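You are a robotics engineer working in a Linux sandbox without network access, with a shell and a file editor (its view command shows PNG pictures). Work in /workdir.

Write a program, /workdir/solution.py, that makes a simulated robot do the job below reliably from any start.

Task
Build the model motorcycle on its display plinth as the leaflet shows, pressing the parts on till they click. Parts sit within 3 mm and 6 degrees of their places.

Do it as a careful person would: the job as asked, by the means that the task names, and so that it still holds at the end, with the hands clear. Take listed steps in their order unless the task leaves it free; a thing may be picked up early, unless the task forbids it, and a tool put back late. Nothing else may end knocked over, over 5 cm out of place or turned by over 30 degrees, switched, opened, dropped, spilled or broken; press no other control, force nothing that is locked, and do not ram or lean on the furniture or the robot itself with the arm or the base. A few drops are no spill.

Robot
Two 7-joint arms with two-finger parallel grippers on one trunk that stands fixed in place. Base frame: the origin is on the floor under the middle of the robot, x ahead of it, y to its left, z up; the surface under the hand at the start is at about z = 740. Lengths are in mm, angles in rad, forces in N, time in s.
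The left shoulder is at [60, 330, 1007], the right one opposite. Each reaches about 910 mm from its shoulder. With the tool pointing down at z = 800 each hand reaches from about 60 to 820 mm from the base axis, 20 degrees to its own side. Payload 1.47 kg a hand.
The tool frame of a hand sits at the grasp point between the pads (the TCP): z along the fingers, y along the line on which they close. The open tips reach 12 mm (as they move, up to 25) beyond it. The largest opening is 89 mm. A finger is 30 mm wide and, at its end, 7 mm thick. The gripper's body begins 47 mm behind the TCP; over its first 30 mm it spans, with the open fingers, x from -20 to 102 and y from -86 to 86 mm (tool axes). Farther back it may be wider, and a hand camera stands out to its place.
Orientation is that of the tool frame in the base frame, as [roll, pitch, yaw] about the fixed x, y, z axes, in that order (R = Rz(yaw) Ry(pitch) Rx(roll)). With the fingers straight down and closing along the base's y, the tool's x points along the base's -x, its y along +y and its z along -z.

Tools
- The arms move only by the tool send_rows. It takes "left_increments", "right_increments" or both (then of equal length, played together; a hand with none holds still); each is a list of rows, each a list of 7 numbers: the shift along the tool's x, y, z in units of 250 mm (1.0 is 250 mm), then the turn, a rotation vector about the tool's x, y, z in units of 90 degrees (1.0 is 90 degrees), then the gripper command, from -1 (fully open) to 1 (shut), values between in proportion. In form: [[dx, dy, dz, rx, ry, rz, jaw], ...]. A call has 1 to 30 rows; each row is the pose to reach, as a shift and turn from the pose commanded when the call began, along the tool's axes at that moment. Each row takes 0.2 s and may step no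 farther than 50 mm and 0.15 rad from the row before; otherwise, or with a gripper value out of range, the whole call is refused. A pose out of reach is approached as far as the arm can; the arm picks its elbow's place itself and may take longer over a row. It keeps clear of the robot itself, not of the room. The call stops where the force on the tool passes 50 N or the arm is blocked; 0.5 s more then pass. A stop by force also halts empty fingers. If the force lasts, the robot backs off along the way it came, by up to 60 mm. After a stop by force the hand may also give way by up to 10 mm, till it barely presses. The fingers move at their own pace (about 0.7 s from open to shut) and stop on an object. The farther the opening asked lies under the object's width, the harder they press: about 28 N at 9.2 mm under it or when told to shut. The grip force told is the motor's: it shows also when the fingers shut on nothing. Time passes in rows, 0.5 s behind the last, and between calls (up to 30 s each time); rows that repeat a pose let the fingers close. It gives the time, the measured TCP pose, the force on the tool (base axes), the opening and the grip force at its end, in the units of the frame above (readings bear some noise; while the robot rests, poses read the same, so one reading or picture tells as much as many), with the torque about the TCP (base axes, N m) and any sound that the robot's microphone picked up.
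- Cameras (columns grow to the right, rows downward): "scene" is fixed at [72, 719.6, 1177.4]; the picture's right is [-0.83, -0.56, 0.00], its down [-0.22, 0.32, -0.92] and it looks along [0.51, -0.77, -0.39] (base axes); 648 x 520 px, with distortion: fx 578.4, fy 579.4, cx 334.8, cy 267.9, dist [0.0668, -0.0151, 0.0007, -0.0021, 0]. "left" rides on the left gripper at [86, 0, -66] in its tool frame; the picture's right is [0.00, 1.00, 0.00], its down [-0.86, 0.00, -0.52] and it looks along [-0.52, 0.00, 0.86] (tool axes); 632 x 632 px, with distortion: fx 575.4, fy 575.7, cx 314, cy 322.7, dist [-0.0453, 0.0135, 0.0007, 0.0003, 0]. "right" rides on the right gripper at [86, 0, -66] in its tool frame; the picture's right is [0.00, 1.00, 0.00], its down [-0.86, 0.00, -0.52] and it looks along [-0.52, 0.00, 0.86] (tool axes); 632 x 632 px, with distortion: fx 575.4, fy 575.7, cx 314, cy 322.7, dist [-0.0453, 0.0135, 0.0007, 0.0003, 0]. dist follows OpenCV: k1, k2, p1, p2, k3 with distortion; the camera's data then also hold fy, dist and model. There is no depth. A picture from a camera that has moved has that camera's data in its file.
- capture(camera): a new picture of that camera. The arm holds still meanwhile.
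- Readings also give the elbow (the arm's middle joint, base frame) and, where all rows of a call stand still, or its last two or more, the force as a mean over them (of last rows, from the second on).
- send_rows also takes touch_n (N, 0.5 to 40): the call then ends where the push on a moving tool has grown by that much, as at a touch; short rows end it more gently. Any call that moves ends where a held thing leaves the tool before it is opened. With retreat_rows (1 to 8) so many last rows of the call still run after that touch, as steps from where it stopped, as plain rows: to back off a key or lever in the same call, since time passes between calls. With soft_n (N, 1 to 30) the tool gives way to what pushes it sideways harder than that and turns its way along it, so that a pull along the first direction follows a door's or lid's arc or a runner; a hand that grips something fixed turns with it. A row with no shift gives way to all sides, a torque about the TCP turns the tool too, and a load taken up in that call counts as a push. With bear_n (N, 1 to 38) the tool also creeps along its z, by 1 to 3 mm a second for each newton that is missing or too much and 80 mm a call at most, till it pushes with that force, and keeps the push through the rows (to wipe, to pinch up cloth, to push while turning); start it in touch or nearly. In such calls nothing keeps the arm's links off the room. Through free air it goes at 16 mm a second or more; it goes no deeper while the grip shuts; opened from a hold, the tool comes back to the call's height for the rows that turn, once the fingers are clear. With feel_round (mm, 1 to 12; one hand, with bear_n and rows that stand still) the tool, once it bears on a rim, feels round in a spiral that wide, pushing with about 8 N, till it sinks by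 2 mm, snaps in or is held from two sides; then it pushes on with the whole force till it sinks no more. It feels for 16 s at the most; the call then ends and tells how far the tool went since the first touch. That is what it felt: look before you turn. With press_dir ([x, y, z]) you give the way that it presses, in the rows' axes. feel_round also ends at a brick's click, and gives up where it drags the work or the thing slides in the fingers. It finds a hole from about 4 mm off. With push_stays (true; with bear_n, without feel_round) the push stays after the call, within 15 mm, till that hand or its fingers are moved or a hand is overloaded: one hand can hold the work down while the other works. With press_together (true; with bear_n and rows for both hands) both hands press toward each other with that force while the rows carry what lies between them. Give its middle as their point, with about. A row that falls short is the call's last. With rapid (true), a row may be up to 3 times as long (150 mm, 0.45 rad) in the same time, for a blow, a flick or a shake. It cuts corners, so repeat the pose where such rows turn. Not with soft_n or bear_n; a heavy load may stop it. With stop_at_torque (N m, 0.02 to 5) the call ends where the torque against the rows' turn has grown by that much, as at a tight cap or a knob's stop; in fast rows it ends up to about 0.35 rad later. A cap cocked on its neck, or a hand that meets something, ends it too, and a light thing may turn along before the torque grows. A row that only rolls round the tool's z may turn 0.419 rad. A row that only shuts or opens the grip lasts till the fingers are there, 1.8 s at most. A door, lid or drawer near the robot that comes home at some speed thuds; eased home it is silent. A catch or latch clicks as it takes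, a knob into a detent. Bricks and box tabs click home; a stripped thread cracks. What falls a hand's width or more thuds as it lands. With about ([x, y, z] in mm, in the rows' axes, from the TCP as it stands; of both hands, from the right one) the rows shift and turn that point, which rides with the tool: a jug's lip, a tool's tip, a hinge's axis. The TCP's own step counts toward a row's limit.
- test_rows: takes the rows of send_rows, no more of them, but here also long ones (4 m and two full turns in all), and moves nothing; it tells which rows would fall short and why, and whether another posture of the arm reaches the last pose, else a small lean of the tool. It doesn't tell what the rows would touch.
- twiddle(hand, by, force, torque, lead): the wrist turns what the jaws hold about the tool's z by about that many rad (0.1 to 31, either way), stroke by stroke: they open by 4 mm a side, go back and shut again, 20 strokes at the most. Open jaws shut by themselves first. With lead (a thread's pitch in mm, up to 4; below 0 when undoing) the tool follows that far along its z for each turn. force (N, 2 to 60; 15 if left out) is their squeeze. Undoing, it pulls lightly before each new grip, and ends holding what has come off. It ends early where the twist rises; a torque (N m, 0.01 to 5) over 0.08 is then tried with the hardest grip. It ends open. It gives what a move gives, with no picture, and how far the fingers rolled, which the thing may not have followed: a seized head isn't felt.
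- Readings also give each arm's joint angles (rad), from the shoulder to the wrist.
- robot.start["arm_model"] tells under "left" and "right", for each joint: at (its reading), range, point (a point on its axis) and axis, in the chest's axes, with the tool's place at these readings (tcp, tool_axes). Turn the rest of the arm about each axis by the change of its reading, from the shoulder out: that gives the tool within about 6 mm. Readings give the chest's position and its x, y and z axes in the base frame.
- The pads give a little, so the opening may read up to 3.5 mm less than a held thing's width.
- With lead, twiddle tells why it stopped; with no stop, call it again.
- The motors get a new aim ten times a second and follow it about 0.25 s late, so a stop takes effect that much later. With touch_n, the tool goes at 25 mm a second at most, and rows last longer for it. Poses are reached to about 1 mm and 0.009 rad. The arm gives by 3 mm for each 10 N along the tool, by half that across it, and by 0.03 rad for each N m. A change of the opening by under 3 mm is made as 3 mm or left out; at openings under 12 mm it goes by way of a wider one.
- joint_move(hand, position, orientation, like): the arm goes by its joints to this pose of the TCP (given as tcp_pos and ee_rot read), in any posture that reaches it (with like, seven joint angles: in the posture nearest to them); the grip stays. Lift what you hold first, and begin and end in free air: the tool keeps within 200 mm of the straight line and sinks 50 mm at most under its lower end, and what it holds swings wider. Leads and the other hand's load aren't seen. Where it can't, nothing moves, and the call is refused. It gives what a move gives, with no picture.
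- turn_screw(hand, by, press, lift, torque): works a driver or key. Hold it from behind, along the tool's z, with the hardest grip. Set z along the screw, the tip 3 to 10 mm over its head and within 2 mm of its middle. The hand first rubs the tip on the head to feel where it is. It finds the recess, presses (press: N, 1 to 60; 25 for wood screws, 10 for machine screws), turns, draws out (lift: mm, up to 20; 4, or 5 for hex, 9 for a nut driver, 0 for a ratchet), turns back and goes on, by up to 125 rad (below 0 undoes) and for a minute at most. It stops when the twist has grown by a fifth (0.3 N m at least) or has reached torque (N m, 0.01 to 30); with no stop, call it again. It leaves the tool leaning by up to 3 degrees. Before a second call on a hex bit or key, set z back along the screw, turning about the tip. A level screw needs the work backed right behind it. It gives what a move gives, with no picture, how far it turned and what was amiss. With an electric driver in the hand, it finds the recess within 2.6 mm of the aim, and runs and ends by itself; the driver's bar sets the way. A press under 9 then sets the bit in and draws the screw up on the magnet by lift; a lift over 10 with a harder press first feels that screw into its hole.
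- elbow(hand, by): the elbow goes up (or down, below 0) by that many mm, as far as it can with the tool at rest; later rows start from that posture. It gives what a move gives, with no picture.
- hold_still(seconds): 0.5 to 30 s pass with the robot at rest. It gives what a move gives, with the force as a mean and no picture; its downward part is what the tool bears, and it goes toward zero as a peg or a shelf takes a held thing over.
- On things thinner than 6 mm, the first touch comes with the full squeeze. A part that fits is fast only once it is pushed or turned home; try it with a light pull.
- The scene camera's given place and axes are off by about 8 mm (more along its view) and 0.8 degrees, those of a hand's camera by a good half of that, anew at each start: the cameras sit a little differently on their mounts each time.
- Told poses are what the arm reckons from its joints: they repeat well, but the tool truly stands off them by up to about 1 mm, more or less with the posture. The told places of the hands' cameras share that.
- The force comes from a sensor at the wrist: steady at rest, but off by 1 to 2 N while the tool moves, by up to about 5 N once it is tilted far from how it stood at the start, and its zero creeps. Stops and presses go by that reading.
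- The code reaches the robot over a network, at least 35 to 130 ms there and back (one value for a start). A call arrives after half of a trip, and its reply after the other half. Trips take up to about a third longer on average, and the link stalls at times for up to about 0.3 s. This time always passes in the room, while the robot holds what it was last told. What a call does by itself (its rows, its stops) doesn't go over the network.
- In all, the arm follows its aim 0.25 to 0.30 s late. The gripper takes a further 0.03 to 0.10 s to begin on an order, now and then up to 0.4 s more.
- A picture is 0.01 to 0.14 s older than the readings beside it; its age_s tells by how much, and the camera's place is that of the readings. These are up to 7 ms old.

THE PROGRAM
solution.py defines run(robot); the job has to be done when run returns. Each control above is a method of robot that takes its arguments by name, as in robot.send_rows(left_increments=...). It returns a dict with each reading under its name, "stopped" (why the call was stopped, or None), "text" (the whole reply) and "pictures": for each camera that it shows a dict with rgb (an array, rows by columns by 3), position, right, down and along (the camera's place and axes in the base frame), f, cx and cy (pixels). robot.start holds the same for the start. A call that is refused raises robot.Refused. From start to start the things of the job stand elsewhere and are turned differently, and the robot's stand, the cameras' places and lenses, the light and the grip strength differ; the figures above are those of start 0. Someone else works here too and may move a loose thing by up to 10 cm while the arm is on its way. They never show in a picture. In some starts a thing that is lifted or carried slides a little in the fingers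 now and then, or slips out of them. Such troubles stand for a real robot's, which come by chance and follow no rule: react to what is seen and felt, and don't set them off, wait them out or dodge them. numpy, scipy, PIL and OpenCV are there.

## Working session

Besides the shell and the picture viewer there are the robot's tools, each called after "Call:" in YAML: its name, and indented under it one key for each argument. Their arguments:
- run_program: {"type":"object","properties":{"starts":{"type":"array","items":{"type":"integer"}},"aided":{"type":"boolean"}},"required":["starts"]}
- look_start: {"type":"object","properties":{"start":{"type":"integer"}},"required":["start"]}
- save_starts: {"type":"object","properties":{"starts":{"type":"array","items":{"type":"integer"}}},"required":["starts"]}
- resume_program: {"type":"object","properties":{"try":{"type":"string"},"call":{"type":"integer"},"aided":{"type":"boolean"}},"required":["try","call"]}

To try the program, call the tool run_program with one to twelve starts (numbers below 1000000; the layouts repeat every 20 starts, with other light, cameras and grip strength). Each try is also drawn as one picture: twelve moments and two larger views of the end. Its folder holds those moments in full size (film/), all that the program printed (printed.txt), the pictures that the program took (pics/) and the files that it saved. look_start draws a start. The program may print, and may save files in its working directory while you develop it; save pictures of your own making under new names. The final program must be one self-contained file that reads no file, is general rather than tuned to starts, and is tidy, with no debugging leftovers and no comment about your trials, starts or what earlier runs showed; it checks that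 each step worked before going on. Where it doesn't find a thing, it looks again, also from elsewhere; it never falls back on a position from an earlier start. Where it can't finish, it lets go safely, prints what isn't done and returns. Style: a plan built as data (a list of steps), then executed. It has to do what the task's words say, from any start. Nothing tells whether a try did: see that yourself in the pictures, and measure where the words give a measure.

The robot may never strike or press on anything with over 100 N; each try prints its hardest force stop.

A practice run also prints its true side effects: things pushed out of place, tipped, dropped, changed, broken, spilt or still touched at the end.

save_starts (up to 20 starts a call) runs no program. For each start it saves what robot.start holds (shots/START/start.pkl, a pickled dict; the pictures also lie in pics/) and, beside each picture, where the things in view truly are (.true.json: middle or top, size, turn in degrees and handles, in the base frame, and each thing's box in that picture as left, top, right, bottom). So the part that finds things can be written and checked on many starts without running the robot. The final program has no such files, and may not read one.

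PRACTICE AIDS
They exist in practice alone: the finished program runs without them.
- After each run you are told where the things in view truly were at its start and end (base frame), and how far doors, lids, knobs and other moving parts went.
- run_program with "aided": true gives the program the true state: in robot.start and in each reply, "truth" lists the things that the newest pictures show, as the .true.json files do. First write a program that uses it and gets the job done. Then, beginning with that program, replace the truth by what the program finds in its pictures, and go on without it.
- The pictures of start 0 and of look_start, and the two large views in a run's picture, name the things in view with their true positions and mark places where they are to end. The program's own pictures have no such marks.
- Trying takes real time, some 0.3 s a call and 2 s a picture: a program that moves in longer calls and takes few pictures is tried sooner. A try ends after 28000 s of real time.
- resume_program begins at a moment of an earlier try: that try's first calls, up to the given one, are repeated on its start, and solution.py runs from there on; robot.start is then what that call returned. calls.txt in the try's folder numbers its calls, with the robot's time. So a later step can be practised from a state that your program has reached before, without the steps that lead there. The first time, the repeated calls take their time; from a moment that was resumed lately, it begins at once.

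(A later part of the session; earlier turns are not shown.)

View /tmp/c.png

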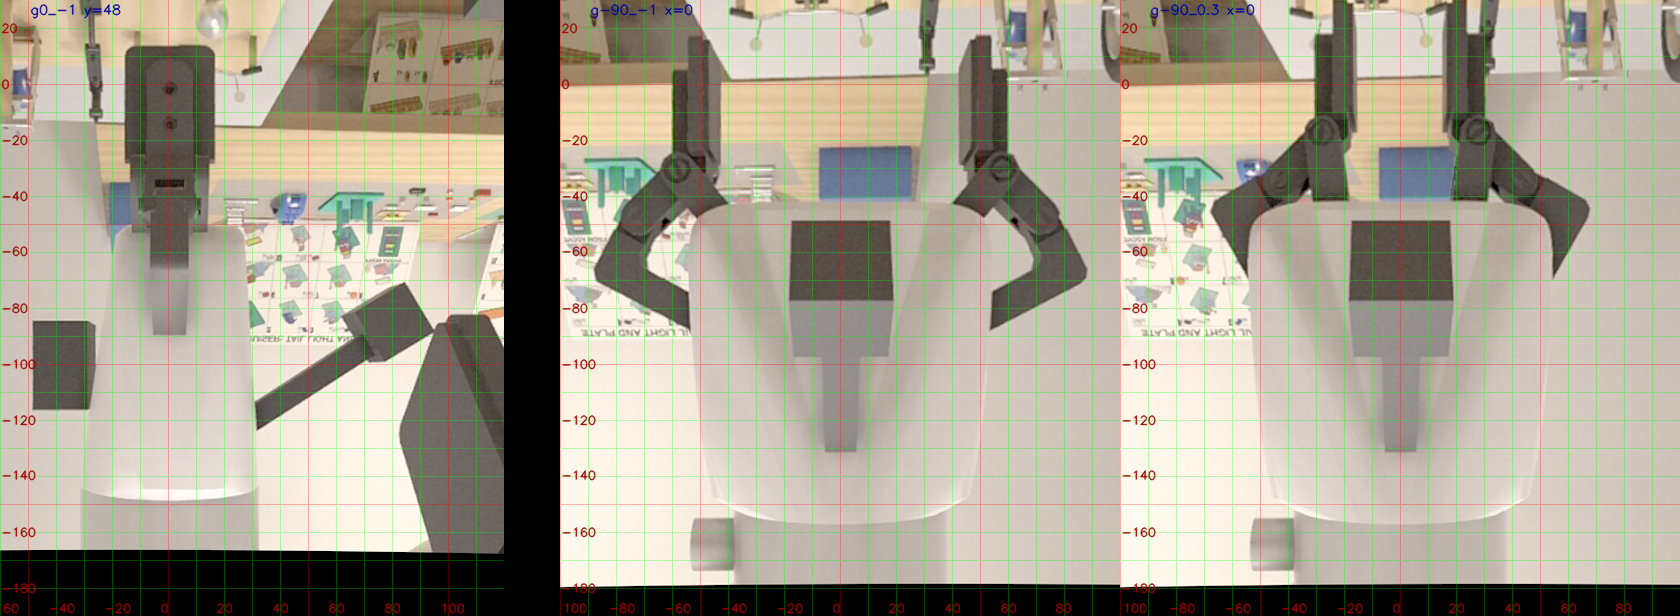

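View /tmp/d.png

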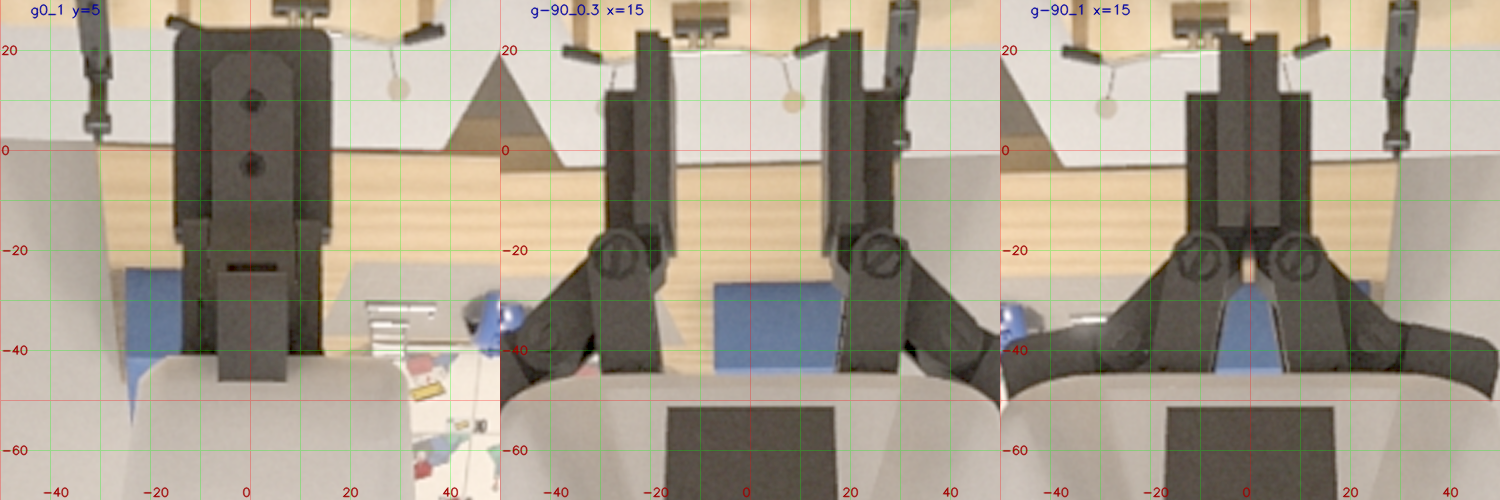

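```bash
cd /workdir; ls -la . src dev runs; cat src/a_geom.py
```

```text
.:
total 104
drwxr-xr-x  8 agent agent  4096 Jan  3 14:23 .
drwxr-xr-x 22 root  root   4096 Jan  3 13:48 ..
drwxr-xr-x  3 agent agent  4096 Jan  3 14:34 dev
-rw-r--r--  1 agent agent   972 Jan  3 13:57 dump.py
-rw-r--r--  1 agent agent 29547 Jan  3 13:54 dump.txt
-rw-r--r--  1 agent agent 29568 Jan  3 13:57 dump2.txt
drwxr-xr-x  2 agent agent  4096 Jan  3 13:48 pics
drwxr-xr-x  7 agent agent  4096 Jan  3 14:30 runs
drwxr-xr-x 42 agent agent  4096 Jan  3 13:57 shots
-rw-r--r--  1 agent agent  1154 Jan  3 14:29 solution.py
drwxr-xr-x  2 agent agent  4096 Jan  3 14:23 src
drwxr-xr-x  3 agent agent  4096 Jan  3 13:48 start0

dev:
total 100
drwxr-xr-x 3 agent agent  4096 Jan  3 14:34 .
drwxr-xr-x 8 agent agent  4096 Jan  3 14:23 ..
drwxr-xr-x 2 agent agent  4096 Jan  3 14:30 __pycache__
-rw-r--r-- 1 agent agent  2105 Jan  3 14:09 ba0.py
-rw-r--r-- 1 agent agent  2593 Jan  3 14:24 fit.py
-rw-r--r-- 1 agent agent  5078 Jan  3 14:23 fit1.py
-rw-r--r-- 1 agent agent   796 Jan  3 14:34 g.py
-rw-r--r-- 1 agent agent   240 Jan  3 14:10 he0.npy
-rw-r--r-- 1 agent agent  2004 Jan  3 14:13 meas.py
-rw-r--r-- 1 agent agent  8476 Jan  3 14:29 models.txt
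-rw-r--r-- 1 agent agent  8909 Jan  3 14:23 models0.txt
-rw-r--r-- 1 agent agent  2580 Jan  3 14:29 rb.py
-rw-r--r-- 1 agent agent 27571 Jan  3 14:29 st1.pkl
-rw-r--r-- 1 agent agent  2157 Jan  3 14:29 vis.py

runs:
total 28
drwxr-xr-x 7 agent agent 4096 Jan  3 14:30 .
drwxr-xr-x 8 agent agent 4096 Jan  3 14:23 ..
drwxr-xr-x 3 agent agent 4096 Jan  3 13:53 002_start1
drwxr-xr-x 4 agent agent 4096 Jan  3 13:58 004_start1
drwxr-xr-x 4 agent agent 4096 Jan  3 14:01 005_start1
drwxr-xr-x 4 agent agent 4096 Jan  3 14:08 006_start1
drwxr-xr-x 4 agent agent 4096 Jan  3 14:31 007_start1

src:
total 28
drwxr-xr-x 2 agent agent 4096 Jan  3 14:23 .
drwxr-xr-x 8 agent agent 4096 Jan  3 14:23 ..
-rw-r--r-- 1 agent agent 8260 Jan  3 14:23 a_geom.py
-rw-r--r-- 1 agent agent 4268 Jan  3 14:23 b_view.py
import numpy as np
import cv2
from scipy.spatial import ConvexHull
from scipy.spatial.transform import Rotation

# ---------------------------------------------------------------- poses (4 x 4, mm)

X, Y, Z = np.eye(3)


def pose(R=np.eye(3), p=(0, 0, 0)):
    T = np.eye(4)
    T[:3, :3], T[:3, 3] = R, p
    return T


def shift(x, y=None, z=None):
    return pose(p=x if y is None else (x, y, z))


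def turn(axis, degrees):
    return pose(Rotation.from_rotvec(np.asarray(axis, float) * np.radians(degrees)).as_matrix())


def inv(T):
    return pose(T[:3, :3].T, -T[:3, :3].T @ T[:3, 3])


def apply(T, points):
    return np.asarray(points, float) @ T[:3, :3].T + T[:3, 3]


def from_twist(v):
    return pose(Rotation.from_rotvec(v[3:]).as_matrix(), v[:3])


def to_twist(T):
    return np.r_[T[:3, 3], Rotation.from_matrix(T[:3, :3]).as_rotvec()]


def apart(A, B):
    """Distance (mm) and angle (degrees) between two poses."""
    v = to_twist(inv(A) @ B)
    return np.linalg.norm(v[:3]), np.degrees(np.linalg.norm(v[3:]))


def unit(v):
    v = np.asarray(v, float)
    return v / np.maximum(np.linalg.norm(v, axis=-1, keepdims=True), 1e-12)


# ---------------------------------------------------------------- solids: lists of (paint, corners of a convex body)

def hull(paint, points):
    return [(paint, np.array(points, float))]


def outline(x0, x1, y0, y1, r):
    """Corners of a rectangle that is rounded with radius r."""
    if not r:
        return [(x0, y0), (x1, y0), (x1, y1), (x0, y1)]
    centres = [(x1 - r, y1 - r), (x0 + r, y1 - r), (x0 + r, y0 + r), (x1 - r, y0 + r)]
    return [(x + r * np.cos(a), y + r * np.sin(a)) for k, (x, y) in enumerate(centres)
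            for a in np.radians(90 * k + np.array([0, 30, 60, 90]))]


def box(paint, x0, x1, y0, y1, z0, z1, r=0):
    return hull(paint, [(x, y, z) for x, y in outline(x0, x1, y0, y1, r) for z in (z0, z1)])


def slab(paint, x0, x1, half, z0, z1, r=0):
    return box(paint, x0, x1, -half, half, z0, z1, r)


def cushion(paint, x0, x1, half, z0, z1, r, top, foot):
    """A slab whose upper and lower edges are rounded as well."""
    levels = [(z0, foot), (z0 + 0.3 * foot, 0.3 * foot), (z0 + foot, 0)]
    levels += [(z1 - top * (1 - np.sin(a)), top * (1 - np.cos(a))) for a in np.radians([0, 30, 60, 90])]
    return hull(paint, [(x, y, z) for z, d in levels
                        for x, y in outline(x0 + d, x1 - d, d - half, half - d, max(r - d, 0.3))])


def lathe(paint, base, axis, profile, n=16):
    """A round body; profile lists (distance along the axis, radius)."""
    w = unit(axis)
    u = unit(np.cross(w, Y if abs(w[1]) < 0.9 else Z))
    a = np.arange(n) * 2 * np.pi / n
    ring = np.outer(np.cos(a), u) + np.outer(np.sin(a), np.cross(w, u))
    return hull(paint, np.vstack([np.asarray(base) + h * w + r * ring for h, r in profile]))


def tube(paint, r, *path):
    path = np.array(path, float)
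    return [s for a, b in zip(path, path[1:])
            for s in lathe(paint, a, b - a, [(0, r), (np.linalg.norm(b - a), r)], 12)]


def peg(paint, base, r, h, axis=Z):
    return lathe(paint, base, axis, [(0, r), (h - 1.1 * r, r), (h, 0.45 * r)], 12)


def hole(x, y, z, r):
    return lathe('hole', (x, y, z), Z, [(-0.02, r), (0.02, r)], 12)


def prism(paint, y0, y1, *section):
    return hull(paint, [(x, y, z) for x, z in section for y in (y0, y1)])


def egg(paint, *levels):
    """A body that is symmetric in y; each level is (z, [(x, half width), ...])."""
    return hull(paint, [(x, s * y, z) for z, rim in levels for x, y in rim for s in (1, -1)])


def arch(paint, x, z, first, last, section, n):
    """A mudguard round the axis at x, z between two angles; section lists (half width, radius)."""
    a = np.radians(np.linspace(first, last, n + 1))
    return [s for ends in zip(a, a[1:]) for s in
            hull(paint, [(x + r * np.cos(t), k * y, z + r * np.sin(t)) for t in ends for y, r in section for k in (1, -1)])]


def moved(solids, T):
    return [(paint, apply(T, points)) for paint, points in solids]


def pair(solids):
    return solids + [(paint, points * [1, -1, 1]) for paint, points in solids]


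def ends(solids):
    return solids + [(paint, points * [-1, 1, 1]) for paint, points in solids]


class Shape:
    """A rigid union of convex solids, with points along the edges that a camera may see."""

    def __init__(self, solids):
        self.paints = [paint for paint, _ in solids]
        self.corners = [points for _, points in solids]
        self.planes, rows, first = [], [], 0
        for k, points in enumerate(self.corners):
            exact = ConvexHull(points)
            self.planes.append(np.unique(np.round(exact.equations, 4), axis=0))
            for f, (corners, others) in enumerate(zip(exact.simplices, exact.neighbors)):
                for c, g in enumerate(others):
                    n, m = exact.equations[f, :3], exact.equations[g, :3]
                    if g > f and n @ m < 0.9999:
                        i, j = np.delete(corners, c)
                        rows.append((k, first + i, first + j, *n, *m))
            first += len(points)
        rows = np.array(rows)
        self.vertices = V = np.vstack(self.corners)
        self.centres = np.array([(c.min(0) + c.max(0)) / 2 for c in self.corners])
        self.radii = np.array([np.linalg.norm(c - m, axis=1).max() for c, m in zip(self.corners, self.centres)])
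        self.middle = (V.min(0) + V.max(0)) / 2
        self.radius = np.linalg.norm(V - self.middle, axis=1).max()
        i, j = rows[:, 1].astype(int), rows[:, 2].astype(int)
        length = np.linalg.norm(V[j] - V[i], axis=1)
        count = np.ceil(length / max(0.8, self.radius / 200)).astype(int)
        edge = np.repeat(np.arange(len(rows)), count)
        t = (np.concatenate([np.arange(c) for c in count]) + 0.5) / count[edge]
        points = V[i[edge]] + t[:, None] * (V[j] - V[i])[edge]
        solid = rows[edge, 0].astype(int)
        keep = np.ones(len(points), bool)
        paints = np.array(self.paints)[solid]
        for k, planes in enumerate(self.planes):
            near = np.nonzero((np.linalg.norm(points - self.centres[k], axis=1) < self.radii[k] + 1) & (solid != k))[0]
            depth = (points[near] @ planes[:, :3].T + planes[:, 3]).max(1)
            keep[near[depth < np.where(paints[near] == self.paints[k], 0.1, -0.2)]] = False
        edge = edge[keep]
        self.points, self.paint, self.solid = points[keep], paints[keep], solid[keep]
        self.blend = i[edge], j[edge], t[keep]
        self.step = (length / count)[edge]
        self.tangent = unit(V[j] - V[i])[edge]
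        self.face, self.other_face = rows[edge, 3:6], rows[edge, 6:9]
        self.crease = (self.face * self.other_face).sum(1) < 0.45

    def hides(self, eye, points):
        """Which points lie behind this shape as seen from the eye (all in the shape's frame)."""
        hidden = np.zeros(len(points), bool)
        rays = points - eye
        reach = np.linalg.norm(rays, axis=1)
        rays = rays / reach[:, None]
        to = self.centres - eye
        along = rays @ to.T
        close = ((to ** 2).sum(1) - along ** 2 < self.radii ** 2) & (along - self.radii < reach[:, None])
        for k in np.nonzero(close.any(0))[0]:
            some = np.nonzero(close[:, k] & ~hidden)[0]
            planes = self.planes[k]
            a = planes[:, :3] @ eye + planes[:, 3] + 0.15
            b = points[some] @ planes[:, :3].T + planes[:, 3] + 0.15
            t = a / np.where(np.abs(a - b) < 1e-9, 1e-9, a - b)
            enter = np.where(a > 0, np.where(b < 0, t, 2), 0).max(1)
            leave = np.where((a <= 0) & (b > 0), t, 1).min(1)
            hidden[some[enter < leave]] = True
        return hidden

    def clearance(self, points, within=30):
        """Roughly how far each point (in the shape's frame) lies outside the shape; below 0 inside."""
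        gap = np.full(len(points), float(within))
        close = np.linalg.norm(points[:, None] - self.centres, axis=2) < self.radii + within
        for k in np.nonzero(close.any(0))[0]:
            some, planes = np.nonzero(close[:, k])[0], self.planes[k]
            gap[some] = np.minimum(gap[some], (points[some] @ planes[:, :3].T + planes[:, 3]).max(1))
        return gap
```

```bash
cd /workdir; cat src/b_view.py; cat dev/models.txt; cat dev/rb.py
```

```text
# ---------------------------------------------------------------- pictures

class View:
    """One picture with its lens."""

    def __init__(self, picture):
        self.rgb = np.asarray(picture['rgb'])[..., :3]
        self.smooth = cv2.GaussianBlur(self.rgb.astype(np.float32), (0, 0), 0.7)
        self.f = np.array([picture['f'], picture.get('fy', picture['f'])])
        self.centre = np.array([picture['cx'], picture['cy']])
        self.dist = np.array(picture.get('dist', np.zeros(5)), float)
        u, _, v = np.linalg.svd(np.array([picture['right'], picture['down'], picture['along']], float).T)
        self.told = pose(u @ v, picture['position'])
        self.size = np.array(self.rgb.shape[1::-1])

    def project(self, points):
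        """Pixels of points given in the camera's frame."""
        x, y = np.clip(points[..., :2] / np.maximum(points[..., 2:], 1), -1.5, 1.5).reshape(-1, 2).T
        k1, k2, p1, p2, k3 = self.dist
        r = x * x + y * y
        g = 1 + r * (k1 + r * (k2 + r * k3))
        u = x * g + 2 * p1 * x * y + p2 * (r + 2 * x * x)
        v = y * g + p1 * (r + 2 * y * y) + 2 * p2 * x * y
        return (np.c_[u, v] * self.f + self.centre).reshape(points.shape[:-1] + (2,))

    def inside(self, pixels, margin=3):
        return ((pixels > margin) & (pixels < self.size - 1 - margin)).all(-1)

    def edges(self, shape, T, others, spacing=3.0):
        """Visible edge points of a shape at pose T (camera frame); others are (shape, pose) that may hide them.

        Returns their indices in the shape, their pixels, the outward normals in the picture and the
        change of each pixel along its normal for a shift of the point (camera frame)."""
        rays = inv(T)[:3, 3] - shape.points
        front, other = (rays * shape.face).sum(1), (rays * shape.other_face).sum(1)
        pick = np.nonzero(((front > 0) != (other > 0)) | (shape.crease & (front > 0)))[0]
        points = apply(T, shape.points[pick])
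        pixels = self.project(points)
        along = self.project(points + 0.1 * shape.tangent[pick] @ T[:3, :3].T) - pixels
        run = np.cumsum(np.linalg.norm(along, axis=1) * 10 * shape.step[pick]) // spacing
        keep = np.nonzero((np.diff(run, prepend=-1) > 0) & self.inside(pixels) & (points[:, 2] > 20))[0]
        for body, B in others:
            if len(keep):
                keep = keep[~body.hides(inv(B)[:3, 3], apply(inv(B), points[keep]))]
        pick, points, pixels = pick[keep], points[keep], pixels[keep]
        normal = unit(along[keep, ::-1] * [1, -1])
        slope = np.c_[normal * self.f, -(normal * self.f * points[:, :2]).sum(1) / points[:, 2]] / points[:, 2:]
        outward = np.where((slope * ((shape.face + shape.other_face)[pick] @ T[:3, :3].T)).sum(1) < 0, -1, 1)[:, None]
        return pick, pixels, normal * outward, slope * outward

    def steps(self, pixels, normal, reach):
        """The colour steps along each normal, within reach pixels: their offsets and strengths (0 to 1)."""
        offsets = np.arange(-reach - 2, reach + 3, dtype=np.float32)
        line = pixels[:, None] + offsets[:, None] * normal[:, None]
        colour = sum(cv2.remap(self.smooth, (line + k * normal[:, None, ::-1] * [1, -1]).astype(np.float32), None,
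                               cv2.INTER_LINEAR, borderMode=cv2.BORDER_REPLICATE) for k in (-1.5, 0, 1.5)) / 3
        rise = np.linalg.norm(colour[:, 2:] - colour[:, :-2], axis=2)
        before, peak, after = rise[:, :-2], rise[:, 1:-1], rise[:, 2:]
        contrast = peak / (colour[:, 2:-2].mean(2) + 40)
        strength = np.where((peak > before) & (peak >= after), contrast ** 2 / (contrast ** 2 + 0.2 ** 2), 0)
        where = offsets[2:-2] + 0.5 * (before - after) / np.minimum(before - 2 * peak + after, -1e-3)
        best = np.argsort(-strength, axis=1)[:, :4]
        return np.take_along_axis(where, best, 1).clip(-reach - 1, reach + 1), np.take_along_axis(strength, best, 1)


def match(where, strength, expected, spread):
    """Softly assign each edge point to the colour steps near its expected offset: (offset, weight)."""
    like = strength * np.exp(-0.5 * ((where - expected[:, None]) / spread) ** 2)
    total = like.sum(1)
    return (like * where).sum(1) / (total + 1e-9), total / (total + 0.25)
def chock(paint, x, z, half):
    ramp = prism(paint, -half - 4, half + 4, (16, 0), (37, 0), (37, 11.5), (34, 11.5))
    wall = hull(paint, [(u, half + y, w) for u in (-19, 19) for y, w in ((0, 0), (4, 0), (4, 21), (2, 21), (0, 15.3))])
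    return moved(ends(ramp) + pair(wall), shift(x, 0, z))

def wheel(tread, shoulder, half, axle, rim):
    tyre = [(-half, $46.9000t), (-shoulder, $51.8501t), (-tread, $53.6002t), (tread, $53.6002t), (shoulder, $51.8501t), (half, $46.9000t)]
    return moved(lathe('rubber', (0, 0, 0), Y, tyre, 48) + tube('chrome', 2.2, (0, -axle, 0), (0, axle, 0)), shift(0, 0, 53.2))

M = {}
M['plinth'] = (slab('walnut', -$204.4803t, $204.4803t, $51.36, 0, 16, 1.5) + slab('black', -62, -33, 32, 16, 36) + slab('black', 16, 46, 32, 16, 36)
    + peg('chrome', (-40, 0, 36), 3, $13.5505t) + peg('chrome', (24, 0, 36), 3, $13.5505t)
    + chock('black', -136, 16, 15.4) + chock('black', 136, 16, 12.4) + box('brass', -34, 34, $-48.00, $-39.14, 16, $16.44))
M['board'] = box('wood', -440, 440, -250, 100, -6, 0)
M['wide wheel'] = wheel($8.17, $11.77, $14.55, 24, 0)
M['narrow wheel'] = wheel($5.17, $8.83, $11.61, 22, 0)
M['wide stand'] = chock('stand', 0, 0, 15.4)
M['narrow stand'] = chock('stand', 0, 0, 12.4)
M['frame'] = (slab('black', -40.2, 75.8, 21, 0, 4) + hole(-10.2, 0, 4, 3.1) + hole(53.8, 0, 4, 3.1)
    + box('black', -38.2, 15.8, -42, -20.9, 0, 4, 2.5) + peg('black', (-30.2, $-28.7885t, 4), 2, 6) + peg('black', (7.8, $-28.7885t, 4), 2, 6)
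    + slab('black', -52.2, -27.2, 23.5, 66, 70, 2.5) + lathe('black', (-33.2, 0, 70), Z, [(0, $4.9516t), ($2.07, $4.9516t)]) + peg('black', (-33.2, 0, 72), 2, $5.77)
    + slab('black', $101.88, $113.66, 7, $87.06, 94, 1.5) + peg('black', (107.8, 0, 94), 2, 6)
    + pair(box('black', 41.8, 77.8, 20.9, 36, $0.69, 4, 4.5) + peg('black', (-47.2, 9, 70), 2, 6)
    + tube('black', 2.3, (-37.2, 21.5, 3), (-37.2, 21.5, 66.5))
    + tube('black', 2.3, ($-50.05, 21.5, $67.25), ($-97.75, 21.5, $40.20)) + tube('black', 2.3, ($-36.68, 21.5, $2.29), ($-97.11, 21.5, $33.03))
    + box('black', -113.7, -98.7, 19.3, 22.8, 36.3, 41) + box('black', -113.7, -109.3, 19.3, 22.8, 26.3, 37) + box('black', -103.1, -98.7, 19.3, 22.8, 26.3, 37)
    + tube('black', 2.4, ($74.11, 18, 3.5), ($81.70, $17.06, $15.79), ($106.74, $5.04, 87))))
M['engine'] = (slab('alloy', $-44.79, $43.04, 18, 0, $9.58, 1.5) + cushion('alloy', $-44.77, $-9.20, 18, 7, $33.17, 3.5, 3, 1)
    + lathe('alloy', ($17.0443t, 0, $18.03), Y, [(-18, $19.2445t), (-15, $21.8846t), (15, $21.8846t), (18, $19.2445t)], 24)
    + moved(ends(moved(lathe('alloy', (0, 0, 0), Z, [(-14, $12.5647t), (0, $12.5647t)], 24) + peg('alloy', (0, 0, 0), 3, $12.37), shift($14.48, 0, $38.50) @ turn(Y, 22.5))), shift($17.0443t, 0, 0))
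    + hull('chrome', np.vstack([lathe('chrome', (x, 0, z), Y, [(17, r), (21.5, r), (24, r - 2)])[0][1] for x, z, r in (($-27.36, $18.19, $10.89), ($16.05, $18.37, $9.23))]))
    + lathe('chrome', ($17.0443t, 0, $20.70), Y, [(-17, $10.89), (-21, $9.57), (-22, 8)]) + box('chrome', $-38.17, $-15.44, -20.5, -17, $11.44, $28.68))
M['cylinder'] = (lathe('fins', (0, 0, 0), Z, [(0, $12.0015t), ($24.9816t, $12.0015t)], 24) + lathe('fins', (0, 0, 0), Z, [($24.9816t, $13.8317t), (32, $13.8317t)], 24)
    + lathe('chrome', (0, 0, 0), Z, [(32, $13.85), (36.5, $11.78), ($38.82, $10.09), (39, 6)], 24))
M['exhaust'] = (box('black', $-23.81, $25.82, $-4.93, $12.22, 0, $6.3126t, 1.5) + hole($-18.05, $8.1028t, $6.3126t, 2.1) + hole($19.99, $8.1028t, $6.3126t, 2.1)
    + tube('chrome', 4.4, ($-98.23, 0, $11.0331t), (-8, 0, $11.0331t)) + tube('chrome', 4.4, ($-86.15, 0, $21.3333t), (-8, 0, $21.3333t))
    + tube('chrome', 2.9, (-8, 0, $11.0331t), ($81.70, 0, $12.74), ($88.03, 0, $16.75), ($92.79, $1.00, $45.10), ($82.82, $17.23, $61.25))
    + tube('chrome', 2.9, (-8, 0, $21.3333t), ($1.73, 0, $20.82), ($8.15, 0, $24.81), ($11.58, $1.01, $47.95), ($17.93, $17.92, $61.95)))
M['backbone'] = (slab('black', -79.85, -44.0, 9, $15.0605t, $18.7306t, 1.5) + slab('black', -79.85, -67, 9, 8, $15.0605t, 1.5)
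    + peg('black', (-74.85, 0, $18.7306t), 2, 6) + peg('black', (-56.85, 0, $18.7306t), 2, 6)
    + tube('black', 2.7, ($-43.84, 0, $17.60), ($-30.92, 0, $33.54), (62, 0, $34.79))
    + slab('black', -22.85, 45.15, 7, 32, 38, 2) + peg('black', (-10.85, 0, 38), 2, 6) + peg('black', (35.15, 0, 38), 2, 6)
    + slab('black', 60.15, 74.15, 7, 30, 37, 1.5) + tube('black', 4.9, ($75.22, 0, $39.56), ($64.62, 0, $59.35))
    + slab('black', 57.15, 71.15, 7, 59, 65, 2.5) + peg('black', (64.15, 0, 65), 2, 6))
M['backbone stand'] = slab('stand', -78.85, -68.85, 5, 0, 8) + slab('stand', 62.15, 72.15, 5, 0, 30)
M['fender'] = (arch('blue', $-1.28, $-7.34, $31.84, $173.69, [($17.97, $50.93), ($17.22, $55.17), ($14.20, $57.66), (5, $59.64)], 14)
    + slab('blue', 45.65, 63.65, 14, 29, 35, 1.5) + slab('blue', -9.35, 24.65, 8, 44, 54)
    + peg('blue', (-3.35, 0, 54), 2, 6) + peg('blue', (18.65, 0, 54), 2, 6)
    + moved(cushion('red', -$5.8227t, $5.8227t, $8.66, -3, $7.65, 2, 2, 0.5), shift($-53.77, 0, $18.19) @ turn(Y, $-65.02))
    + pair(hole(57.65, 9, 35, 2.1) + box('black', -35.35, 24.65, $26.27, 49, 0, 3, 2) + box('black', -9.0, -2.4, $19.71, 28, 0, 3)
    + peg('black', (-21.35, 40, 3), 2, 6) + peg('black', (10.65, 40, 3), 2, 6)
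    + tube('chrome', 1.5, (-33, $22.3435t, $35.1636t), (31, $22.3435t, $35.1636t))
    + tube('chrome', 1.4, ($-27.6863t, $22.3435t, $35.1636t), ($-27.6863t, $27.6538t, 24), ($-27.6863t, $27.6538t, 3)) + tube('chrome', 1.4, ($18.7739t, $22.3435t, $35.1636t), ($18.7739t, $27.6538t, 24), ($18.7739t, $27.6538t, 3))))
M['saddle'] = hull('leather', [(x * s, k * y * s, z) for z, s in ((0, 1), (7, 1), (10, 0.95), (12.3, 0.8)) for k in (1, -1)
    for x, y in (($-28.40, 5), ($-27.55, 13.8), ($-22.93, $21.50), (-17.4, $24.70), (-9, $25.05), (-1, $24.24), (7, $20.62), (22.6, $11.04), ($26.45, $6.94), ($27.76, 2))])
M['tank'] = (hull('blue', [(x * s + dx, k * y * t, z) for z, s, t, dx in ((0, $1.02, $1.03, 0), (7, 1, 1, 0), (13.6, $0.92, $0.97, $1.67), (20.5, $0.77, $0.85, $3.78), (24, $0.61, $0.61, $7.25), (25.5, 0.3, 0.25, 9)) for k in (1, -1)
    for x, y in (($-41.48, 3), ($-39.81, $7.79), (-33.5, $13.44), (-19.6, $20.83), (-6, $25.51), (6, $26.57), (17.5, $26.85), (27, $24.97), ($35.91, $20.07), ($40.56, 11.2), ($41.52, 3))])
    + slab('chrome', $-13.50, $25.35, 4.2, 22, 27, 1.5) + pair(lathe('chrome', (20, 14, 18), Z, [(0, 4), ($8.73, 4)])))
M['fork'] = (slab('chrome', -56.2, -36.2, 23, 107, 113, 4.5) + hole(-50.2, 0, 113, 2.2)
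    + slab('chrome', $-29.50, $-21.3569t, 22, 77, 82, 2) + slab('chrome', $-21.3569t, -2.2, 7, 77, 82, 1.5)
    + peg('chrome', (-17.2, 0, 82), 2, 6) + peg('chrome', (-7.2, 0, 82), 2, 6)
    + arch('blue', 10.8, $11.98, $39.53, $132.32, [($14.53, $51.78), ($14.04, $54.88), ($11.48, $57.19), (4, $58.71)], 9)
    + pair(peg('chrome', (-42.2, 9, 113), 2, 6) + tube('chrome', 2.9, ($-41.33, 19, 107.4), (-12.7, 19, 56)) + tube('alloy', 4.1, (-12.7, 19, 56), ($6.89, 19, $20.59))
    + box('alloy', 3.3, 18.3, 17.3, 20.8, 14.3, 19) + box('alloy', 3.3, 7.7, 17.3, 20.8, 4.3, 15) + box('alloy', 13.9, 18.3, 17.3, 20.8, 4.3, 15)))
M['fork stand'] = slab('stand', -55.2, -45.2, 5, 0, 107) + slab('stand', 5.8, 15.8, 14, 0, 10) + tube('stand', 2.2, (10.8, -23, 12), (10.8, 23, 12))
M['handlebar'] = (slab('black', $-4.86, $5.47, $13.86, 8, 14, 1.5) + tube('chrome', 2, ($0.0448t, -19, $21.7700t), ($0.0448t, 19, $21.7700t))
    + pair(hole($0.40, 9, 14, 2.1) + tube('chrome', 1.6, ($0.0448t, 3.2, 14), ($0.0448t, 3.2, 22)) + tube('chrome', 2, ($0.0448t, 19, $21.7700t), ($-10.76, $40.36, $31.0704t), ($-15.9095t, $46.7106t, $31.0704t))
    + tube('black', 3.2, ($-15.9095t, $46.7106t, $31.0704t), ($-26.90, $62.04, $31.0704t)) + tube('chrome', 0.9, (-10, 40.5, 32), (-6.8, 43.8, 46.3))
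    + lathe('chrome', ($-7.26, $45.01, $51.24), X, [(-0.8, 5.3), (0.8, 5.3)])))
M['handlebar stand'] = slab('stand', $-4.72, $4.81, $13.90, 0, 8) + pair(box('stand', $-27.82, $-16.03, $52.16, $57.96, 0, 27.9))
M['lamp'] = (slab('chrome', $-8.66, $10.03, 6, 8, 14, 1.5)
    + lathe('chrome', (0, 0, $27.85), X, [($-12.81, 1), (-10.5, $6.04), (-7, $9.90), (1, $13.21), ($9.73, 14), (11.9, $10.92), ($13.52, 5)], 24))
M['lamp stand'] = slab('stand', $-9.00, $10.33, 5, 0, 8)
M['pannier'] = cushion('leather', -28, 28, 9.5, 0, 28, 4, 1, 0.5) + cushion('leather', -28.4, 28.4, 10, 27, $37.97, 5, $7.15, 1)
M['pad'] = cushion('leather', -24, 24, 16, 0, 12, 8, $5.41, 0.6)
import numpy as np, os, sys, time
from scipy.spatial.transform import Rotation as Rot
def rpy(e): return Rot.from_euler('xyz', e).as_matrix()
def Rz(a): return Rot.from_euler('z', a, degrees=True).as_matrix()
def Ry(a): return Rot.from_euler('y', a, degrees=True).as_matrix()
def Rx(a): return Rot.from_euler('x', a, degrees=True).as_matrix()
DOWN=np.diag([-1.,1,-1])
CAM=np.array([86.,0,-66]); LOOK=np.array([-0.518,0,0.855])
class Bot:
    def __init__(s,robot):
        s.robot=robot; s.r=robot.start; s.g={'left':-1,'right':-1}; s.log=[]
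        s.yaw={h:s.yaw_of(h) for h in s.g}
    def yaw_of(s,h):
        R=s.pose(h)[1]; y=R[:,1]; a=np.degrees(np.arctan2(-y[0],y[1]))
        return (a+45)%360-45 if h=='left' else (a-45)%360+45-360
    def pose(s,h): return np.array(s.r[h+'_tcp_pos']), rpy(s.r[h+'_ee_rot'])
    def rows(s,h,poses,g=None,**kw):
        p0,R0=s.pose(h)
        if g is not None: s.g[h]=g
        rows=[list(R0.T@(p-p0)/250)+list(Rot.from_matrix(R0.T@R).as_rotvec()/(np.pi/2))+[s.g[h]] for p,R in poses]
        s.r=s.robot.send_rows(**{h+'_increments':rows},**kw)
        return s.r
    def move(s,h,p,R,g=None,step=40,quiet=False,**kw):
        p=np.array(p,float)
        p0,R0=s.pose(h)
        w=Rot.from_matrix(R0.T@R).as_rotvec()
        n=int(max(1,np.ceil(np.linalg.norm(p-p0)/step),np.ceil(np.linalg.norm(w)/0.13)))
        r=s.rows(h,[(p0+(p-p0)*(i+1)/n,R0@Rot.from_rotvec(w*(i+1)/n).as_matrix()) for i in range(n)],g,**kw)
        p1,R1=s.pose(h)
        if not quiet or r['stopped'] or np.linalg.norm(p1-p)>3:
            print(h,'to',np.round(p),'err',np.round(p1-p,1),np.round(Rot.from_matrix(R1.T@R).as_rotvec(),4),r['stopped'],r[h+'_wrist_force'],r[h+'_width'],r[h+'_finger_force'])
        return r
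    def turn(s,h,yaw,p=None):
        p=s.pose(h)[0] if p is None else np.array(p,float)
        p0=s.pose(h)[0]; y0=s.yaw[h]
        n=int(max(1,np.ceil(abs(yaw-y0)/150)))
        for i in range(n): s.move(h,p0+(p-p0)*(i+1)/n,Rz(y0+(yaw-y0)*(i+1)/n)@DOWN,quiet=True)
        s.yaw[h]=yaw
    def snap(s,h,tag=''):
        r=s.robot.capture(camera=h); s.log.append((tag,h,s.r[h+'_tcp_pos'],s.r[h+'_ee_rot'],s.r[h+'_joint angles'],{k:v for k,v in s.r.items() if k.startswith(('left_','right_'))})); return r['pictures'][h]
    def look(s,h,target,dist,R,tag='',zmin=None):
        while True:
            p=np.array(target)-R@LOOK*dist-R@CAM
            if zmin is None or min((p+R@q)[2] for q in ([0,0,25],[15,50,20],[15,-50,20],[105,0,-50]))>zmin: break
            dist+=5
        s.move(h,p,R,quiet=True)
        return s.snap(h,tag)
```

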